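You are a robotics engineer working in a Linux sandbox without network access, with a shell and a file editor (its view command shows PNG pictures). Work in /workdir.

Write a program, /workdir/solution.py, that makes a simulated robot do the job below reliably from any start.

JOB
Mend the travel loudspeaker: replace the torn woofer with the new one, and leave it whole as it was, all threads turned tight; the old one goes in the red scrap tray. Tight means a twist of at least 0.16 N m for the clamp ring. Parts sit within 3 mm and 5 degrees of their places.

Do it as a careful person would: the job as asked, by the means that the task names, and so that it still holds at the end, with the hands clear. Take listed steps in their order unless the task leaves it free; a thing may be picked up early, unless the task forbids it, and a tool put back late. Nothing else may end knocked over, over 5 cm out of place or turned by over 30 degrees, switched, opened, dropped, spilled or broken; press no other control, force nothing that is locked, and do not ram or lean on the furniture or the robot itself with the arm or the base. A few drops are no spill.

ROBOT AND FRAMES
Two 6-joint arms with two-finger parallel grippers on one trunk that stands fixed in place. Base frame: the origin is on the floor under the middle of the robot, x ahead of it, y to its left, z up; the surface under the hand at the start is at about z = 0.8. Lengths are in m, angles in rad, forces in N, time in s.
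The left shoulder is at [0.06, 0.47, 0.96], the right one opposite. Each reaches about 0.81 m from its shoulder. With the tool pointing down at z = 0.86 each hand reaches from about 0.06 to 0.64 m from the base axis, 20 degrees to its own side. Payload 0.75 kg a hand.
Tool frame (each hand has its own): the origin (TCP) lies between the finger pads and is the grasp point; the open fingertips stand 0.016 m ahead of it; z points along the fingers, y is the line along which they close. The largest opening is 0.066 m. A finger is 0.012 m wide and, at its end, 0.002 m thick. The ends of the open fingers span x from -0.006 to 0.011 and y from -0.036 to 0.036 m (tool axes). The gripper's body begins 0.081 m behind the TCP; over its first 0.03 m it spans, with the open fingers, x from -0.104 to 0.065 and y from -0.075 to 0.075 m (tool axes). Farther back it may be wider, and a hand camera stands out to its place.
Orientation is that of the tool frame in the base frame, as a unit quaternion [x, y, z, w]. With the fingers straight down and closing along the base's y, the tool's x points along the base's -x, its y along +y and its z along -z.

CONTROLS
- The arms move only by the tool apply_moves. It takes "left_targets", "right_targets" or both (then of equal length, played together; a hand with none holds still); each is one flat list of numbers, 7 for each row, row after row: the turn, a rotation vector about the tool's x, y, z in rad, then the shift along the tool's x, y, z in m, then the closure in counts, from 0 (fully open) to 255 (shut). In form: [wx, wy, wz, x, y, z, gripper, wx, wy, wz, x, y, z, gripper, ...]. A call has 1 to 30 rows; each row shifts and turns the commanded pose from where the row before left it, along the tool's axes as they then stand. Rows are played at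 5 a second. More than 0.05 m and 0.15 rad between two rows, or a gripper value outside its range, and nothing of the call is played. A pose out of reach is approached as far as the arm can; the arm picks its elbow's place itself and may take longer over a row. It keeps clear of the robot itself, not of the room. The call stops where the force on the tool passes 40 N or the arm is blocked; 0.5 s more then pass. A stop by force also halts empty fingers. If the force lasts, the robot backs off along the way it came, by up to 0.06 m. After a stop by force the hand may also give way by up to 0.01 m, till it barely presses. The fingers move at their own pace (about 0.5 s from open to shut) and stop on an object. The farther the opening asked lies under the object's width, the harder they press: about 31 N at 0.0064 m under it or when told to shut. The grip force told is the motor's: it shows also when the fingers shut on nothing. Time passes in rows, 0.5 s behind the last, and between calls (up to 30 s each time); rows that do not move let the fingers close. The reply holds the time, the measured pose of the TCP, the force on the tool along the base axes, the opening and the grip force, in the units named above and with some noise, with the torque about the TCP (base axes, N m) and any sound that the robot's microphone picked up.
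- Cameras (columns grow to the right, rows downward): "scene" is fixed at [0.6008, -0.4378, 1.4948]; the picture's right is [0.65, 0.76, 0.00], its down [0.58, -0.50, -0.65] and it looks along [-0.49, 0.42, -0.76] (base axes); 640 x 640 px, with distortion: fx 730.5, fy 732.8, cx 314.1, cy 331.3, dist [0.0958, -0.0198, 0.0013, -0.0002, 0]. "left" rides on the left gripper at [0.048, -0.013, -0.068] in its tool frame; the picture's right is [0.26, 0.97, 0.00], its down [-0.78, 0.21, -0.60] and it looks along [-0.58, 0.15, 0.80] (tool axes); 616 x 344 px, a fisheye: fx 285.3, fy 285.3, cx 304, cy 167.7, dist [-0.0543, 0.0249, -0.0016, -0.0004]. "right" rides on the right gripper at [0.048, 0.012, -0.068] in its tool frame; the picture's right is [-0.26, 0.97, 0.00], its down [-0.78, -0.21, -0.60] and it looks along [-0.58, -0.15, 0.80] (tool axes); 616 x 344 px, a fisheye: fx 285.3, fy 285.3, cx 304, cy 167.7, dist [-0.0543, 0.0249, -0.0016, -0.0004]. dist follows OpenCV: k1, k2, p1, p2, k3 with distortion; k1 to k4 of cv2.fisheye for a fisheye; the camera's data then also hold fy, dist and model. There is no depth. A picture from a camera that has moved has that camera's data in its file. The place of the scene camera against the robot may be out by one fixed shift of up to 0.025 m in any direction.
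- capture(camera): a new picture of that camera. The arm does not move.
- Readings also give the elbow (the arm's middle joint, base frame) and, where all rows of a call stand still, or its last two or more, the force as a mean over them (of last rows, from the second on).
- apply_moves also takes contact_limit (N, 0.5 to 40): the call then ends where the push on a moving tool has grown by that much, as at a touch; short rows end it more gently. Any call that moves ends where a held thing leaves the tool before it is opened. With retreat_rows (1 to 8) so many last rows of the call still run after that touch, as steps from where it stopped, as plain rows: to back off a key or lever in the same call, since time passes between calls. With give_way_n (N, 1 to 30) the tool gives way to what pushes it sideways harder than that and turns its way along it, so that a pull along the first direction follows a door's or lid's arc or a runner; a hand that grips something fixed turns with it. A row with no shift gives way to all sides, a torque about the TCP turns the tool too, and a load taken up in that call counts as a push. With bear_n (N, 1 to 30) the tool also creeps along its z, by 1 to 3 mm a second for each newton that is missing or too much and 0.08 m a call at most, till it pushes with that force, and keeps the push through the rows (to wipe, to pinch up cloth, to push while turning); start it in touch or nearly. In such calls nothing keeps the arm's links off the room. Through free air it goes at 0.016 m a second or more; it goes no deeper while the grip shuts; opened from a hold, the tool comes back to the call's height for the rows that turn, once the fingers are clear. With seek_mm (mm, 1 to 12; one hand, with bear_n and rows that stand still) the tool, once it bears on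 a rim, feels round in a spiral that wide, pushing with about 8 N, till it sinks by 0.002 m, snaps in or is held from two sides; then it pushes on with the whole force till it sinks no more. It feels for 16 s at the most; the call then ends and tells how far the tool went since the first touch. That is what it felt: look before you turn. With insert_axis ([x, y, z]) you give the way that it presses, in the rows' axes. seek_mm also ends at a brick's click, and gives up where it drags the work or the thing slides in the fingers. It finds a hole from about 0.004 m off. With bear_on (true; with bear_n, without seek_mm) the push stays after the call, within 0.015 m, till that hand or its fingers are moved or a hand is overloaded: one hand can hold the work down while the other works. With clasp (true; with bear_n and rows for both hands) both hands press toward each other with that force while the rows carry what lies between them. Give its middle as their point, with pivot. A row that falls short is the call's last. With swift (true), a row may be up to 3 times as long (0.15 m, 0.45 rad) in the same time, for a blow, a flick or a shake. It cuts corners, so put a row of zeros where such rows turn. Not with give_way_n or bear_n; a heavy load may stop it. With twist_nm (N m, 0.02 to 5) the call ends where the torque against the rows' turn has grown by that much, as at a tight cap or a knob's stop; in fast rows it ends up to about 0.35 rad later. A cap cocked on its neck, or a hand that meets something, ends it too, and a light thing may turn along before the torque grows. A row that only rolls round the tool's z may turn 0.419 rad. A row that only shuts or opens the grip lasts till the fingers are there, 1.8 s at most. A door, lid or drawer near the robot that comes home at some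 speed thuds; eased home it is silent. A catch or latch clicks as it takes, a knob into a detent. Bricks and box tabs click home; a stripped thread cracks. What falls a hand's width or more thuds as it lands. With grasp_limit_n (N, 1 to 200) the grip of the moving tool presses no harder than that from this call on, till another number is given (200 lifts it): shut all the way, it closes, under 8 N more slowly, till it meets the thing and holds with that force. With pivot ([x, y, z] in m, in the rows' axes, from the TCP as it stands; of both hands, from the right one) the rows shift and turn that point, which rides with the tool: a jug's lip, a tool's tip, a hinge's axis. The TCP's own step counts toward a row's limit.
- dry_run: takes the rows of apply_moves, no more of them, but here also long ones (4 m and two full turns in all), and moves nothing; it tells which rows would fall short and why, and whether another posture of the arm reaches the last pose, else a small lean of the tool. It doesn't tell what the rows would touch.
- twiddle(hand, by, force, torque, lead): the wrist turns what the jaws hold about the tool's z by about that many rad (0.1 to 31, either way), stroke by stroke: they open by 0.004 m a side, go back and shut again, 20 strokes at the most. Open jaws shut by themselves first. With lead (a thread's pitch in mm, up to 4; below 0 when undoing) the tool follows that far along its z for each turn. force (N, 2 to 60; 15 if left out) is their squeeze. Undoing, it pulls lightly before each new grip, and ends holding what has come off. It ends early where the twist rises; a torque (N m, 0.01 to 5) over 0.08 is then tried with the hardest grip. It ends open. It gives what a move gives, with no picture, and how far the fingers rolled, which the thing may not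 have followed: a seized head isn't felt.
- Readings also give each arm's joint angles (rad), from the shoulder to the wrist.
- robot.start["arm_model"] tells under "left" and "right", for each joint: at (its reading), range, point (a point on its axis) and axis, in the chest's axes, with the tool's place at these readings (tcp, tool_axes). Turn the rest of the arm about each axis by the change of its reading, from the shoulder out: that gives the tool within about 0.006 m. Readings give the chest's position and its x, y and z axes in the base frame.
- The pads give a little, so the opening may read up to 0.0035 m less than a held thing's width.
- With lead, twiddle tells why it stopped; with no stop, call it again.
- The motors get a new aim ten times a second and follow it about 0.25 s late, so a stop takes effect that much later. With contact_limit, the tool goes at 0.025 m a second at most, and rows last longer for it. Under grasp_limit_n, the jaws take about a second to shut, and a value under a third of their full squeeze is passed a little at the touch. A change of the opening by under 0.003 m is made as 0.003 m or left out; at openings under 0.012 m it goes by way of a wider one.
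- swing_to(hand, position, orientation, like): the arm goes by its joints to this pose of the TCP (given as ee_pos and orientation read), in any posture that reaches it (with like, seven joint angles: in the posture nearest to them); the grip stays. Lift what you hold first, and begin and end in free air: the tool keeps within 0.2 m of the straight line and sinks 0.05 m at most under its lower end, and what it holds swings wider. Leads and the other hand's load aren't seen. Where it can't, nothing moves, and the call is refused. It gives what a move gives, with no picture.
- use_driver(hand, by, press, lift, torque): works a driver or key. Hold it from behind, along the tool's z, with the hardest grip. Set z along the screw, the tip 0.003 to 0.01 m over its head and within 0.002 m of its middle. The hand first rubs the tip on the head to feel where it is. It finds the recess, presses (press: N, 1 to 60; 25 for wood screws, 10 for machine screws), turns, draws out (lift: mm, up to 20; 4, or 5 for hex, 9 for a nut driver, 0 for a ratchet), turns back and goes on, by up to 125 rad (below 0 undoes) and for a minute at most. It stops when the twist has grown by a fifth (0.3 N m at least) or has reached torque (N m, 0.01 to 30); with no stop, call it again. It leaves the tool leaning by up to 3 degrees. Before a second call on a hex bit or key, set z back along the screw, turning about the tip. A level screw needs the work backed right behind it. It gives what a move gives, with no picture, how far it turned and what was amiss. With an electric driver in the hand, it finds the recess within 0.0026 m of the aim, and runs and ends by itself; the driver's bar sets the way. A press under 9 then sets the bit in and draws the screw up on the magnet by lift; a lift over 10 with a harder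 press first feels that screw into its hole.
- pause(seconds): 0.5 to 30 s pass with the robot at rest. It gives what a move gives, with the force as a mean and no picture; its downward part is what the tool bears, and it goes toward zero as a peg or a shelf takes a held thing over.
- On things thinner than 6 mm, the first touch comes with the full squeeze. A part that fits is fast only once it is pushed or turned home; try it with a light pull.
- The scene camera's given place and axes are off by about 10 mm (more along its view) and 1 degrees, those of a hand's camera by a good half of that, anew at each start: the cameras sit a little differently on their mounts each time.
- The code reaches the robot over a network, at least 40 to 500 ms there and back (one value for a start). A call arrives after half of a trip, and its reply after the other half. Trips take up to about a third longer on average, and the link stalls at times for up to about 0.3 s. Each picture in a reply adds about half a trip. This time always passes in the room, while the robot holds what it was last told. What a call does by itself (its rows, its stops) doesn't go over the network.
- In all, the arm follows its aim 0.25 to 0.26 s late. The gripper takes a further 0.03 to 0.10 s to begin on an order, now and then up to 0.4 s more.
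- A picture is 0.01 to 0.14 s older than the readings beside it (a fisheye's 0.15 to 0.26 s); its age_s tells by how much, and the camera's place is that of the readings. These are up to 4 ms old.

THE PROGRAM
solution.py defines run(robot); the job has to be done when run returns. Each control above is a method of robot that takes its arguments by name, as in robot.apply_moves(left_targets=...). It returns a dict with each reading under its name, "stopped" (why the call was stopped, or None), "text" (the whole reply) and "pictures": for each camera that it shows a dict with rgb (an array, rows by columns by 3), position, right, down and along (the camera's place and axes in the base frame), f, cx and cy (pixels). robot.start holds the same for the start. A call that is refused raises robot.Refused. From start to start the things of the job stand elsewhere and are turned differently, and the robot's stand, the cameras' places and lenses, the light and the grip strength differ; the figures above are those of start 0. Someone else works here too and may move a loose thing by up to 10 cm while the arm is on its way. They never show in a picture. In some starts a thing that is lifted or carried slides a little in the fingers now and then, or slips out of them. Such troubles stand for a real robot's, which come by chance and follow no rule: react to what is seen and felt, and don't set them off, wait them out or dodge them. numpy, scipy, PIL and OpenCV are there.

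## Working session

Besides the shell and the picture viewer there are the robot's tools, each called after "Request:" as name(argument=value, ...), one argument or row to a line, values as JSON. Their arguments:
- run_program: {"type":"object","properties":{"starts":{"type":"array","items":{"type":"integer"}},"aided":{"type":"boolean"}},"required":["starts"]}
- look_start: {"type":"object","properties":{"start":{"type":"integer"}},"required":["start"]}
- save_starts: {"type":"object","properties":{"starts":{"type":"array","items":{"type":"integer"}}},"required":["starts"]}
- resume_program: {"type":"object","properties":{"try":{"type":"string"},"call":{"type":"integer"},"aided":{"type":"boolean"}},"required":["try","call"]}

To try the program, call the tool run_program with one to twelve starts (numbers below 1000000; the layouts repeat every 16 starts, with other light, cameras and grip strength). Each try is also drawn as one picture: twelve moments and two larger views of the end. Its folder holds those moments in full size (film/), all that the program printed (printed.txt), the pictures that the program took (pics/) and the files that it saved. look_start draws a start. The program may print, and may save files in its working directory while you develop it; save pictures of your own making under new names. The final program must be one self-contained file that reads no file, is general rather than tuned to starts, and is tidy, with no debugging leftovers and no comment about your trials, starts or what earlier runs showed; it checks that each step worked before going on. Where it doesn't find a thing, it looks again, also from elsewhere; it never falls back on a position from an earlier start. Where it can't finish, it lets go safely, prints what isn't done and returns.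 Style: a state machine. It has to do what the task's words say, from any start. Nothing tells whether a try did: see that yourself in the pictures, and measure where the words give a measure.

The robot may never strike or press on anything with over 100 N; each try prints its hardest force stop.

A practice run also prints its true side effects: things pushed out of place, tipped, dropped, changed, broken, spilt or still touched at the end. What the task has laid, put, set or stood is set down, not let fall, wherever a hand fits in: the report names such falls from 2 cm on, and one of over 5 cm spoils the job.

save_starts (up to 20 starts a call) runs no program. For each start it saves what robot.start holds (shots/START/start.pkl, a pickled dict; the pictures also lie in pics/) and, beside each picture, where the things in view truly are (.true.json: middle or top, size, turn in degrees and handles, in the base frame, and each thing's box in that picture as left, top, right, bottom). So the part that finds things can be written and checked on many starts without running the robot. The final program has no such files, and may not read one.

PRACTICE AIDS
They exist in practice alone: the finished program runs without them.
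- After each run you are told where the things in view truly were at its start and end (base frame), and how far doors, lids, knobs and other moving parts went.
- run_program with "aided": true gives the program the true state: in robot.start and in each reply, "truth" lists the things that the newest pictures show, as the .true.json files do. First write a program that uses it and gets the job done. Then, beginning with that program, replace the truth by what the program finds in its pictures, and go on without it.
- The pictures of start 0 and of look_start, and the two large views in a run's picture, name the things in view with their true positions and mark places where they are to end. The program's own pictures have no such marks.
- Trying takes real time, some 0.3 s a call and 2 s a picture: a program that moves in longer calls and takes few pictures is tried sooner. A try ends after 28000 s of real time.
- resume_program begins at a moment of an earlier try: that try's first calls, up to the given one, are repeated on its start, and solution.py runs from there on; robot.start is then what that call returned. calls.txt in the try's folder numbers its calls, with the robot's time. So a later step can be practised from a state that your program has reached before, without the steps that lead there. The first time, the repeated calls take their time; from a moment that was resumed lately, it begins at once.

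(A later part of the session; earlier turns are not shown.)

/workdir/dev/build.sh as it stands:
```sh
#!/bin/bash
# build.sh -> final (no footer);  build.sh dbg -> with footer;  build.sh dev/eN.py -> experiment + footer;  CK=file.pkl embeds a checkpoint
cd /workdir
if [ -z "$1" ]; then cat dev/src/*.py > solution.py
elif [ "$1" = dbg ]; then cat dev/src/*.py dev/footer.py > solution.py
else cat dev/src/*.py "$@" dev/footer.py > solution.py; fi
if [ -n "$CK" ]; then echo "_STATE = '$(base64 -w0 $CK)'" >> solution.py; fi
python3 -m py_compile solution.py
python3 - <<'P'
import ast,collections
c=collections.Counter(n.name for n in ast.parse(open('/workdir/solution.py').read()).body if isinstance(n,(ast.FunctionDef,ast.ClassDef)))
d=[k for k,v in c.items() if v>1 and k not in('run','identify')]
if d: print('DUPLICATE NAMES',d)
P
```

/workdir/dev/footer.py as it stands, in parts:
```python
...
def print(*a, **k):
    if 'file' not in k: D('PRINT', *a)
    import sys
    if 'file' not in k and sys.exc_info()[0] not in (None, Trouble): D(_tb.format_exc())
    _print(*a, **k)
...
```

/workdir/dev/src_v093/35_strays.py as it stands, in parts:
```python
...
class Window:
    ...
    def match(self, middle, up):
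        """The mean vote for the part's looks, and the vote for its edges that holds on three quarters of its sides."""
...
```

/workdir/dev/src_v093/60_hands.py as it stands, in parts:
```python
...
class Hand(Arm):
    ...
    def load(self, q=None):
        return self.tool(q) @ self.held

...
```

```bash
cd /workdir; ls runs/096* | head -40
```

```text
runs/096_start115:
calls.txt
ck_0002_SEARCH.pkl
ck_0003_CALIBRATE.pkl
ck_0018_PULL_GRILLE.pkl
ck_0056_UNSCREW.pkl
ck_0146_SCRAP.pkl
ck_0170_INSERT.pkl
ck_0207_SEAT_RING.pkl
ck_0239_TIGHTEN.pkl
dbg.txt
film
film.png
log.pkl
pics
printed.txt
solution.py

runs/096_start66:
calls.txt
ck_0002_SEARCH.pkl
ck_0003_CALIBRATE.pkl
ck_0018_PULL_GRILLE.pkl
ck_0054_UNSCREW.pkl
ck_0145_SCRAP.pkl
ck_0174_INSERT.pkl
ck_0207_SEAT_RING.pkl
ck_0239_TIGHTEN.pkl
dbg.txt
film
film.png
log.pkl
pics
printed.txt
solution.py

runs/096_start68:
calls.txt
ck_0002_SEARCH.pkl
ck_0003_CALIBRATE.pkl
```

```bash
cd /workdir; dev/build.sh; grep -E "CLOSE|REL|TROUBLE" runs/096_start74/dbg.txt | head -20; for d in runs/096*; do echo $d $(grep -c "CLOSEEND" $d/dbg.txt) $(grep -c TROUBLE $d/dbg.txt); done; cat dev/footer.py
```

```text
[246 p44 t488] CLOSE 0.003 1 [ 0.6  2.5 -0.1]
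[248 p44 t493] CLOSEEND
[249 p44 t494] REL
[253 p44 t500] RELEND
[260 p45 t510] CLOSE 0.0 4 [ 0.6 -0.5  0.7]
[262 p45 t515] CLOSEEND
[263 p45 t516] REL
[267 p45 t521] RELEND
[275 p46 t533] CLOSE -0.003 1 [ 0.8 -2.9  0.4]
[277 p46 t541] CLOSEEND
[278 p46 t542] REL
[282 p46 t548] RELEND
[290 p47 t560] CLOSE 0.0 4 [ 0.6 -0.3  0.4]
[292 p47 t564] CLOSEEND
[293 p47 t565] REL
[297 p47 t570] RELEND
[305 p48 t582] CLOSE 0.0 1 [ 0.1 -0.1 -0.7]
[307 p48 t587] CLOSEEND
[308 p48 t588] REL
[312 p48 t594] RELEND
runs/096_start115 42 0
runs/096_start66 0 4
runs/096_start68 42 0
runs/096_start74 33 4
runs/096_start75 42 0
runs/096_start76 42 0
runs/096_start77 42 0
runs/096_start80 42 1
runs/096_start82 42 0
runs/096_start84 42 0
runs/096_start90 42 0
runs/096_start94 42 0


# ---- development logging only
import pickle as _pickle, time as _time, traceback as _tb
np.set_printoptions(precision=1, suppress=True, linewidth=220)
_U = np.array([1e3, 1e3, 1e3, 57.3, 57.3, 57.3])
_dbg = open('dbg.txt', 'w'); _LOG = []; _NOW = {'truth': {}, 'n': 0, 'pic': 0, 't': 0}
def D(*a): print(f"[{_NOW['n']} p{_NOW['pic']} t{_NOW['t']:.0f}]", *a, file=_dbg, flush=True)
def TR():
    T = _NOW['truth']
    return ' | '.join(f"{n.split()[-1 if n[0] in 'trc' and 'woofer' not in n else 0]} {np.round(np.array(T[n]['centre']) * 1e3).astype(int)} y{T[n]['yaw']:.0f} t{T[n]['tilt']}" for n in ('travel loudspeaker', 'round grille', 'clamp ring', 'torn woofer', 'new woofer') if n in T)
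class _Proxy:
    def __init__(s, r): s.r = r; s.start = r.start; s.Refused = r.Refused; s.note(r.start)
    def note(s, rep):
        if rep.get('truth'): _NOW['truth'] = {t['name']: t for t in rep['truth'] if 'centre' in t}
    def __getattr__(s, m):
        def call(**k):
            rep = getattr(s.r, m)(**k); _NOW['n'] += 1; s.note(rep); _NOW['t'] = rep.get('t', _NOW['t'])
            if m == 'capture': _NOW['pic'] += 1
            small = {a: b for a, b in rep.items() if a != 'pictures'}
            small['pictures'] = {c: {a: b for a, b in p.items() if a != 'rgb'} for c, p in rep.get('pictures', {}).items()}
            _LOG.append((m, k, small))
            odd = [l for l in rep['text'].split('\n') if not l.startswith(('left_', 'right_', 'chest', 't:', 'taken')) and 'joints allow' not in l]
            odd = [l for l in odd if not l.startswith('stops so far')]
            if odd: D('  >>', m, odd)
            return rep
        return call
_VIEWS = []
_look = Arm.look
def _look2(s):
    v = _look(s); _VIEWS.append((_NOW['pic'], s.name, v.frame, s.tool(), s.opening, _NOW['truth'])); return v
Arm.look = _look2
_learn = Cell.learn
def _learn2(s, arm, seen):
    m = gap(seen.frame, s.case); r = _learn(s, arm, seen)
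    D('learn', arm.name, seen.support, round(seen.share, 2), 'miss', m * _U, 'rest', gap(r, s.case) * _U, 'case', s.case[:2, 3] * 1e3, round(np.degrees(yaw_of(s.case)), 1), 'err', np.degrees(arm.error[:6]), arm.error[6:] * 1e3); return r
Cell.learn = _learn2
_settle = Arm.settle
def _settle2(s, tool, *a, **k):
    n = _NOW['n']
    try: _settle(s, tool, *a, **k)
    finally: D('settle', s.name, _NOW['n'] - n, gap(s.tool(), tool) * _U)
Arm.settle = _settle2
class _P(_pickle.Pickler):
    def persistent_id(s, o):
        if isinstance(o, _Proxy): return 'robot'
        if isinstance(o, type) and globals().get(o.__name__) is o and o.__module__ == __name__: return o.__name__
class _UP(_pickle.Unpickler):
    def persistent_load(s, k): return s.robot if k == 'robot' else globals()[k]
def CK(obj, name):
    with open(f"ck_{_NOW['n']:04d}_{name}.pkl", 'wb') as f: _P(f).dump((obj, dict(_NOW)))
def LOAD(robot):
    import base64, io
    u = _UP(io.BytesIO(base64.b64decode(_STATE))); u.robot = robot; obj, now = u.load(); _NOW.update(now); _NOW['pic'] = 0
    P = {p.name: p for p in (GRILLE, RING, TORN, NEW, TRAY, SPEAKER, NECK)}; c = obj.cell
    c.where, c.frames = ({P[k.name]: v for k, v in d.items()} for d in (c.where, c.frames))
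    c.handled, obj.seated, obj.fastened = ({P[k.name] for k in d} for d in (c.handled, obj.seated, obj.fastened))
    for h in obj.hands: h.part = h.part and P[h.part.name]; h.__dict__.setdefault('askew', False)
    return obj
_step = Repair.step
def _step2(s, state):
    CK(s, state.name); D('=====', state.name, TR()); return _step(s, state)
Repair.step = _step2
_print = print
def print(*a, **k):
    if 'file' not in k: D('PRINT', *a)
    import sys
    if 'file' not in k and sys.exc_info()[0] not in (None, Trouble): D(_tb.format_exc())
    _print(*a, **k)
_push = Arm.push
def _push2(s, force, *a, **k):
    h = s.heard; _push(s, force, *a, **k)
    if abs(force[2]) > 10.5 or force[2] > 0: D('push', s.name, force[2], 'F', s.force, 'z', round(s.tool()[2, 3] * 1e3, 1))
Arm.push = _push2
_screw = Arm.screw
def _screw2(s, c, angle, *a, **k):
    r = _screw(s, c, angle, *a, **k); D('screw', round(angle, 2), 'Tz', s.torque[2], 'F', s.force[2], 'z', round(s.tool()[2, 3] * 1e3, 1), 'w', s.opening); return r
Arm.screw = _screw2
_fric = Arm.roll_friction
def _fric2(s):
    r = _fric(s); D('friction', r); return r
Arm.roll_friction = _fric2
def _run(robot):
    if '_STATE' not in globals(): return Repair(robot).run()
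    r = LOAD(robot)
    if 'experiment' in globals(): return experiment(r)
    for h in r.hands: h.relax = lambda h=h: h.__dict__.pop('relax')
    r.run()
def run(robot):
    try: _run(_Proxy(robot)); D('===== END', TR())
    except Exception: D(_tb.format_exc()); raise
    finally: _pickle.dump((_LOG, _VIEWS), open('log.pkl', 'wb'))

_identify = identify
def identify(views, part, guess):
    f = _identify(views, part, guess); D('identify', part.name, len(views), guess[:3, 3] * 1e3, None if f is None else (middle_of(part, f) * 1e3, round(np.degrees(tilt_of(f)))), '|', [t for t in TR().split('|') if part.name.split()[-1 if part is RING else 0] in t]); return f
_judge = Repair.judge
def _judge2(s, part, miss):
    D('judge', part.name, miss[:3, 3] * 1e3, round(np.degrees(tilt_of(miss)), 1)); _judge(s, part, miss)
Repair.judge = _judge2
_seat = Repair.sight_seat
def _seat2(s, hand, yaw, reach):
    r = _seat(s, hand, yaw, reach); D('seat', hand.part.name, gap(hand.load(), r)[:3] * 1e3, 'w', hand.opening); return r
Repair.sight_seat = _seat2
_fit = Repair.fit_grille
def _fit2(s):
    _fit(s); D('after fit', gap(s.cell.case, s.stood) * _U)
Repair.fit_grille = _fit2
```

```bash
cd /workdir; cat dev/src/40_arm.py
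```

```text
# ---------------------------------------------------------------- the arms

FRICTION_BAND = np.array([2.5, 18.5, 4.5, 2.5, 4.5, 3.0]) * 1e-3   # how far a joint trails its aim
LEAST_STEP = np.array([1.5, 3.0, 2.0, 2.0, 2.0, 6.0]) * 1e-3
STIFFNESS = np.array([130.0, 150.0, 370.0, 40.0, 95.0, 40.0])      # N m per rad
WRIST_ROLL = np.eye(6)[5]
WIDEST = 0.066


class Trouble(Exception):
    """A step did not work; the job goes on from what is then seen."""


class Arm:
    """One arm: its readings, the error of those readings, and moves that allow for joint friction."""

    def __init__(self, robot, name, start):
        self.robot, self.name = robot, name
        self.side = 1 if name == "left" else -1
        self.signs = np.array([-self.side, 1, 1, -self.side, 1, -self.side])
        shoulder = np.array(start["arm_model"][name]["point"][1]) @ np.array(start["chest axes"])
        self.chain = Chain(shoulder + start["chest position"])
        self.error = np.zeros(9)        # joint offsets, then a shift of the whole arm
        self.other = None
        self.closure = 0.0
        self.heard = ""
        self.read(start)
        self.aim = self.q.copy()
        self.stated_mount = inverse(self.chain.forward(self.q)) @ View(start["pictures"][name]).frame
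        self.mount = self.stated_mount

    def read(self, reply):
        self.q = np.delete(reply[self.name + "_joint angles"], 2) * self.signs
        self.refine(pose(reply[self.name + "_ee_pos"], Rotation.from_quat(reply[self.name + "_orientation"]).as_matrix()))
        self.opening = reply[self.name + "_grip_width"]
        self.force = np.array(reply[self.name + "_force"])
        self.torque = np.array(reply[self.name + "_ft_torque"])

    def refine(self, read_tool):
        """The stated tool pose is steadier than the stated joint angles."""
        weight = np.array([1, 1, 1, 0.2, 0.2, 0.2])
        rows = self.chain.jacobian(self.q) * weight[:, None]
        miss = gap(read_tool, self.chain.forward(self.q)) * weight
        self.q = self.q + np.linalg.solve(rows.T @ rows + 1e-4 * np.eye(6), rows.T @ miss)

    def tool(self, q=None):
        """Where the tool truly is at these joint readings."""
        return shifted(self.chain.forward((self.q if q is None else q) + self.error[:6]), self.error[6:])

    def joints_for(self, tool, near=None):
        """The joint readings at which the tool truly has that pose, or None."""
        q = self.chain.solve(shifted(tool, -self.error[6:]), None if near is None else near + self.error[:6])
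        return None if q is None else q - self.error[:6]

    def sag(self, q):
        lever = np.linalg.norm((self.chain.forward(q)[:3, 3] - self.chain.shoulder)[:2])
        return np.array([0, 0.047 * lever, 0.007, 0, 0, 0])

    def picture(self):
        return self.robot.capture(camera=self.name)["pictures"][self.name]

    def look(self):
        view = View(self.picture(), self.tool() @ self.mount)
        mask_fingers(view, self.tool(), self.opening)
        return view

    def command(self, method, **arguments):
        reply = getattr(self.robot, method)(**arguments)
        self.read(reply)
        self.other.read(reply)
        self.heard += str(reply.get("heard") or "")
        return reply

    def anchor(self, aim):
        """Command these joint aims outright; rows are relative, and their small errors add up."""
        aim = np.clip(aim, JOINT_LOW + 0.02, JOINT_HIGH - 0.02)
        tool = self.chain.forward(aim)
        try:
            self.command("swing_to", hand=self.name, position=tool[:3, 3].tolist(),
                         orientation=Rotation.from_matrix(tool[:3, :3]).as_quat().tolist(),
                         like=np.insert(aim * self.signs, 2, 0.0).tolist())
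            self.aim = aim
        except self.robot.Refused:      # a swing wants more room round the other hand than rows do
            self.play([aim])

    def relax(self):
        """Command the pose at which the arm is at rest where it stands."""
        self.anchor(self.q - self.sag(self.q))

    def play(self, aims, rest=0, **options):
        """Send the commanded pose through these joint aims; tells whether the twist limit ended the move."""
        aims = list(aims) + [aims[-1]] * rest
        rows, last, ends = [], self.aim, []
        for aim in aims:
            step = gap(self.chain.forward(aim), self.chain.forward(last))
            count = int(max(np.linalg.norm(step[:3]) / 0.045, abs(aim - last).max() / 0.14, np.linalg.norm(step[3:]) / 0.14)) + 1
            if np.allclose(aim[:5], last[:5], rtol=0, atol=1e-9):
                count = int(abs(aim[5] - last[5]) / 0.3) + 1
            ends += list(np.linspace(last, aim, count + 1)[1:])
            last = aim
        for first, second in zip([self.aim] + ends, ends):
            step = inverse(self.chain.forward(first)) @ self.chain.forward(second)
            rows.append([*turn_vector(step[:3, :3]), *step[:3, 3], self.closure])
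        for index in range(0, len(rows), 30):
            targets = {self.name + "_targets": np.ravel(rows[index:index + 30]).tolist()}
            reply = self.command("apply_moves", **targets, **options)
            self.aim = ends[index:index + 30][-1]
            if reply["stopped"]:
                self.aim, self.other.aim = self.q.copy(), self.other.q.copy()
                if "torque" in reply["stopped"]:
                    self.relax()
                    return True
                raise Trouble(f"the {self.name} arm was {reply['stopped'].split(';')[0]}")
            if "out of reach" in reply["text"]:
                raise Trouble(f"the {self.name} arm fell short")
        return False

    def follow(self, path, rest=0):
        """Take the joints along the path, each aimed ahead by the band in which friction holds it."""
        lead, last, aims = np.zeros(6), self.q, []
        for q in path:
            moves = abs(q - last) > LEAST_STEP
            lead, last = np.where(moves, np.sign(q - last) * FRICTION_BAND, lead), np.where(moves, q, last)
            if not aims and len(path) > 1:
                aims.append(self.q + lead - self.sag(self.q))
            aims.append(q + lead - self.sag(q))
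        self.play(aims, rest)

    def line(self, tool, step=0.02, start=None):
        """Joint readings along a straight way to that pose, or None where the arm can't follow it."""
        q = self.q if start is None else start
        first = self.tool(q)
        way = gap(tool, first)
        count = int(max(np.linalg.norm(way[:3]) / step, np.linalg.norm(way[3:]) / 0.12)) + 1
        path = []
        for share in np.linspace(0, 1, count + 1)[1:]:
            q = self.joints_for(nudge(first, way * share), q)
            if joint_room(q) < 0.02:
                return None
            path.append(q)
        return path

    def move(self, tool, step=0.02, rest=0):
        path = self.line(tool, step)
        if path is None:
            raise Trouble(f"the {self.name} arm can't reach its next pose")
        self.follow(path, rest)

    def settle(self, tool, across=0.001, height=0.0015):
        """Move to the pose and trim, with as few joints as will do, until the tool is there."""
        self.anchor(self.aim)
        self.move(tool, step=0.004, rest=1)
        allowed = np.r_[across, across, height, np.radians([0.9, 0.9, 2.0])]
        lead, last, calm = np.zeros(6), np.zeros(6), False
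        for slack in np.r_[np.ones(8), np.linspace(1, 2.5, 14)]:
            if self.tool()[2, 3] > tool[2, 3] + (0.005 if self.force[2] > 18 else 0.015):
                raise Trouble(f"something is in the {self.name} hand's way")
            miss = gap(tool, self.tool()) / allowed
            there = max(np.hypot(*miss[:2]), abs(miss[2]), np.hypot(*miss[3:5]), abs(miss[5])) < slack + 0.25 * calm
            if there and calm:
                return
            if there:       # a joint that is still aimed ahead would creep on
                neutral = self.q - self.sag(self.q)
                self.play([np.clip(self.aim, neutral - FRICTION_BAND / 2, neutral + FRICTION_BAND / 2)], rest=1)
            else:
                step = self.trim(self.chain.jacobian(self.q + self.error[:6]) / allowed[:, None], miss)
                lead = np.where(step * last > 0, lead + 0.6 * step, 0.8 * np.sign(step) * FRICTION_BAND)
                self.play([self.q + step + lead - self.sag(self.q)], rest=1)
                last = step
            calm = there
        raise Trouble(f"the {self.name} hand doesn't get to its place")

    @staticmethod
    def trim(rows, miss):
        """The joint step that best makes up the miss, given that each joint it moves adds its own scatter."""
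        def outcome(used):
            step = np.zeros(6)
            step[used] = np.linalg.lstsq(rows[:, used], miss, rcond=None)[0]
            return ((rows @ step - miss) ** 2).sum() + 0.4 * ((rows * LEAST_STEP)[:, used] ** 2).sum(), step
        choices = grid(*[[False, True]] * 6)[1:]
        return min(map(outcome, choices), key=lambda found: found[0])[1]

    def set_opening(self, opening, force=200):
        self.closure = float(np.clip(255 * (1 - opening / WIDEST), 0, 255))
        self.play([self.aim], grasp_limit_n=force)

    def squeeze(self, force=200):
        self.play([self.aim], rest=1, grasp_limit_n=force)

    def grip(self):
        """Shut the fingers softly, so that they centre what they meet, and then firmly."""
        self.set_opening(0.0, force=4)
        self.squeeze()

    def release(self):
        """Open by degrees and with a light downward push, so that nothing drops or is jolted."""
        self.push(-Z * 3)
        self.squeeze(2)
        self.loosen()

    def loosen(self):
        self.set_opening(self.opening + 0.004, 2)
        self.set_opening(WIDEST)

    def holds(self, part):
        return self.closure > 0 and abs(self.opening + 0.0015 - 2 * part.radius) < 0.003

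    def push(self, force, point=None, torques=(0 * Z,)):
        """Make the tool, which something holds where it is, push with that force, through each of the torques."""
        give = self.chain.jacobian(self.q + self.error[:6], point).T / STIFFNESS[:, None]
        self.play([self.q - self.sag(self.q) + give @ np.r_[force, torque] for torque in torques], rest=1)

    def roll_to(self, angle):
        self.play([self.aim + WRIST_ROLL * (angle - self.q[5])], rest=1)

    def roll_friction(self):
        """The twist that the wrist reads when it rolls clockwise in free air."""
        readings = []
        for _ in range(5):
            self.play([self.aim + WRIST_ROLL * 0.03], rest=1)
            readings.append(self.torque @ -self.tool()[:3, 2])
        return max(*readings, 0.0)

    def screw(self, centre, angle, step=0.13, **options):
        """Turn the hand clockwise about the upright through `centre`, keeping up its push."""
        tool, q, aims = self.tool(), self.q, []
        for turned in np.linspace(0, angle, int(abs(angle) / step) + 2)[1:]:
            q = self.joints_for(pose(centre) @ flat_pose(0, 0, 0, -turned) @ pose(-centre) @ tool, q)
            if joint_room(q) < 0.02:
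                raise Trouble(f"the {self.name} arm can't follow the turn")
            aims.append(self.aim + q - self.q)
        return self.play(aims, rest=1, **options)
```

```bash
cd /workdir; cat > dev/an96.py <<'E'
import pickle,glob,os,sys,re,numpy as np,collections
def T(r): return {t['name']:t for t in r.get('truth') or [] if 'centre' in t}
w=lambda a:(a+180)%360-180
c=lambda t,n:np.array(t[n]['centre'])*1e3
R,S,W='clamp ring','travel loudspeaker','new woofer'
N=collections.Counter(); K=collections.defaultdict(list)
for d in sorted(glob.glob('/workdir/runs/096*')):
    LOG=pickle.load(open(d+'/log.pkl','rb'))[0]
    ev=[]
    for l in open(d+'/dbg.txt'):
        m=re.match(r'\[(\d+) p\d+ t\d+\] (CLOSEEND|CLOSE|RELEND|REL|TROUBLE)\b(.*)',l)
        if m: ev.append((int(m[1]),m[2],m[3].split()))
    last=None
    for (a,k,x),(b,k2,x2) in zip(ev,ev[1:]):
        if k=='CLOSE': last=(abs(float(x[0])),int(x[1])); key=('close',)+last
        elif k=='REL': key=('rel',last[0] if last else None)
        else: key=('between',k)
        t0,t1=T(LOG[a-1][2]),T(LOG[b-1][2])
        if not all(n in t0 for n in (R,S,W)): continue
        N[key]+=1
        if not all(n in t1 for n in (R,S,W)): K[key].append(f"{d.split('start')[-1]}@{a} gone"); continue
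        spin=w(t1[W]['yaw']-t0[W]['yaw']-t1[S]['yaw']+t0[S]['yaw']); moved=np.linalg.norm(c(t1,S)-c(t0,S))
        if abs(spin)>=3 or moved>4: K[key].append(f"{d.split('start')[-1]}@{a} z{c(t0,R)[2]-850:.0f} s{spin:.0f} m{moved:.0f}")
for key in sorted(N,key=str): print(key,len(K[key]),'/',N[key],'; '.join(K[key][:20]))
E
python3 dev/an96.py; grep TROUBLE runs/096_start{66,74,80}/dbg.txt
```

```text
('between', 'CLOSEEND') 5 / 443 68@303 z9 s22 m2; 77@469 z9 s-7 m1; 80@668 z5 s13 m42; 84@344 z8 s-8 m1; 90@277 z14 s-3 m1
('between', 'RELEND') 0 / 441 
('between', 'TROUBLE') 2 / 7 74@725 z-52 s48 m803; 80@670 z6 s13 m28
('close', 0.0, 1) 1 / 102 68@301 z6 s13 m5
('close', 0.0, 4) 1 / 110 74@723 z3 s-40 m86
('close', 0.003, 1) 7 / 132 76@250 z6 s-7 m1; 76@342 z6 s-5 m0; 77@467 z6 s-5 m4; 80@869 z4 s-5 m4; 82@480 z4 s-1 m4; 84@432 z6 s7 m1; 90@275 z6 s-65 m8
('close', 0.003, 4) 8 / 109 115@307 z6 s10 m0; 115@321 z6 s12 m1; 75@293 z6 s-8 m2; 75@428 z6 s4 m2; 80@666 z4 s-6 m2; 84@292 z6 s-4 m3; 84@356 z6 s-20 m2; 94@435 z6 s9 m4
('rel', 0.0) 1 / 207 68@367 z6 s-4 m0
('rel', 0.003) 1 / 234 80@856 z5 s54 m64
runs/096_start66/dbg.txt:[241 p43 t416] TROUBLE the clamp ring is not where it was
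runs/096_start66/dbg.txt:[247 p44 t421] TROUBLE the clamp ring is not where it was
runs/096_start66/dbg.txt:[253 p45 t427] TROUBLE the clamp ring is not where it was
runs/096_start66/dbg.txt:[259 p46 t432] TROUBLE the clamp ring is not where it was
runs/096_start74/dbg.txt:[725 p76 t1260] TROUBLE not closed
runs/096_start74/dbg.txt:[732 p77 t1270] TROUBLE the loudspeaker is not where it was
runs/096_start74/dbg.txt:[738 p78 t1278] TROUBLE the loudspeaker is not where it was
runs/096_start74/dbg.txt:[744 p79 t1285] TROUBLE the loudspeaker is not where it was
runs/096_start80/dbg.txt:[670 p74 t1000] TROUBLE the right arm was stopped in row 15 (right hand): the held thing left the tool
```

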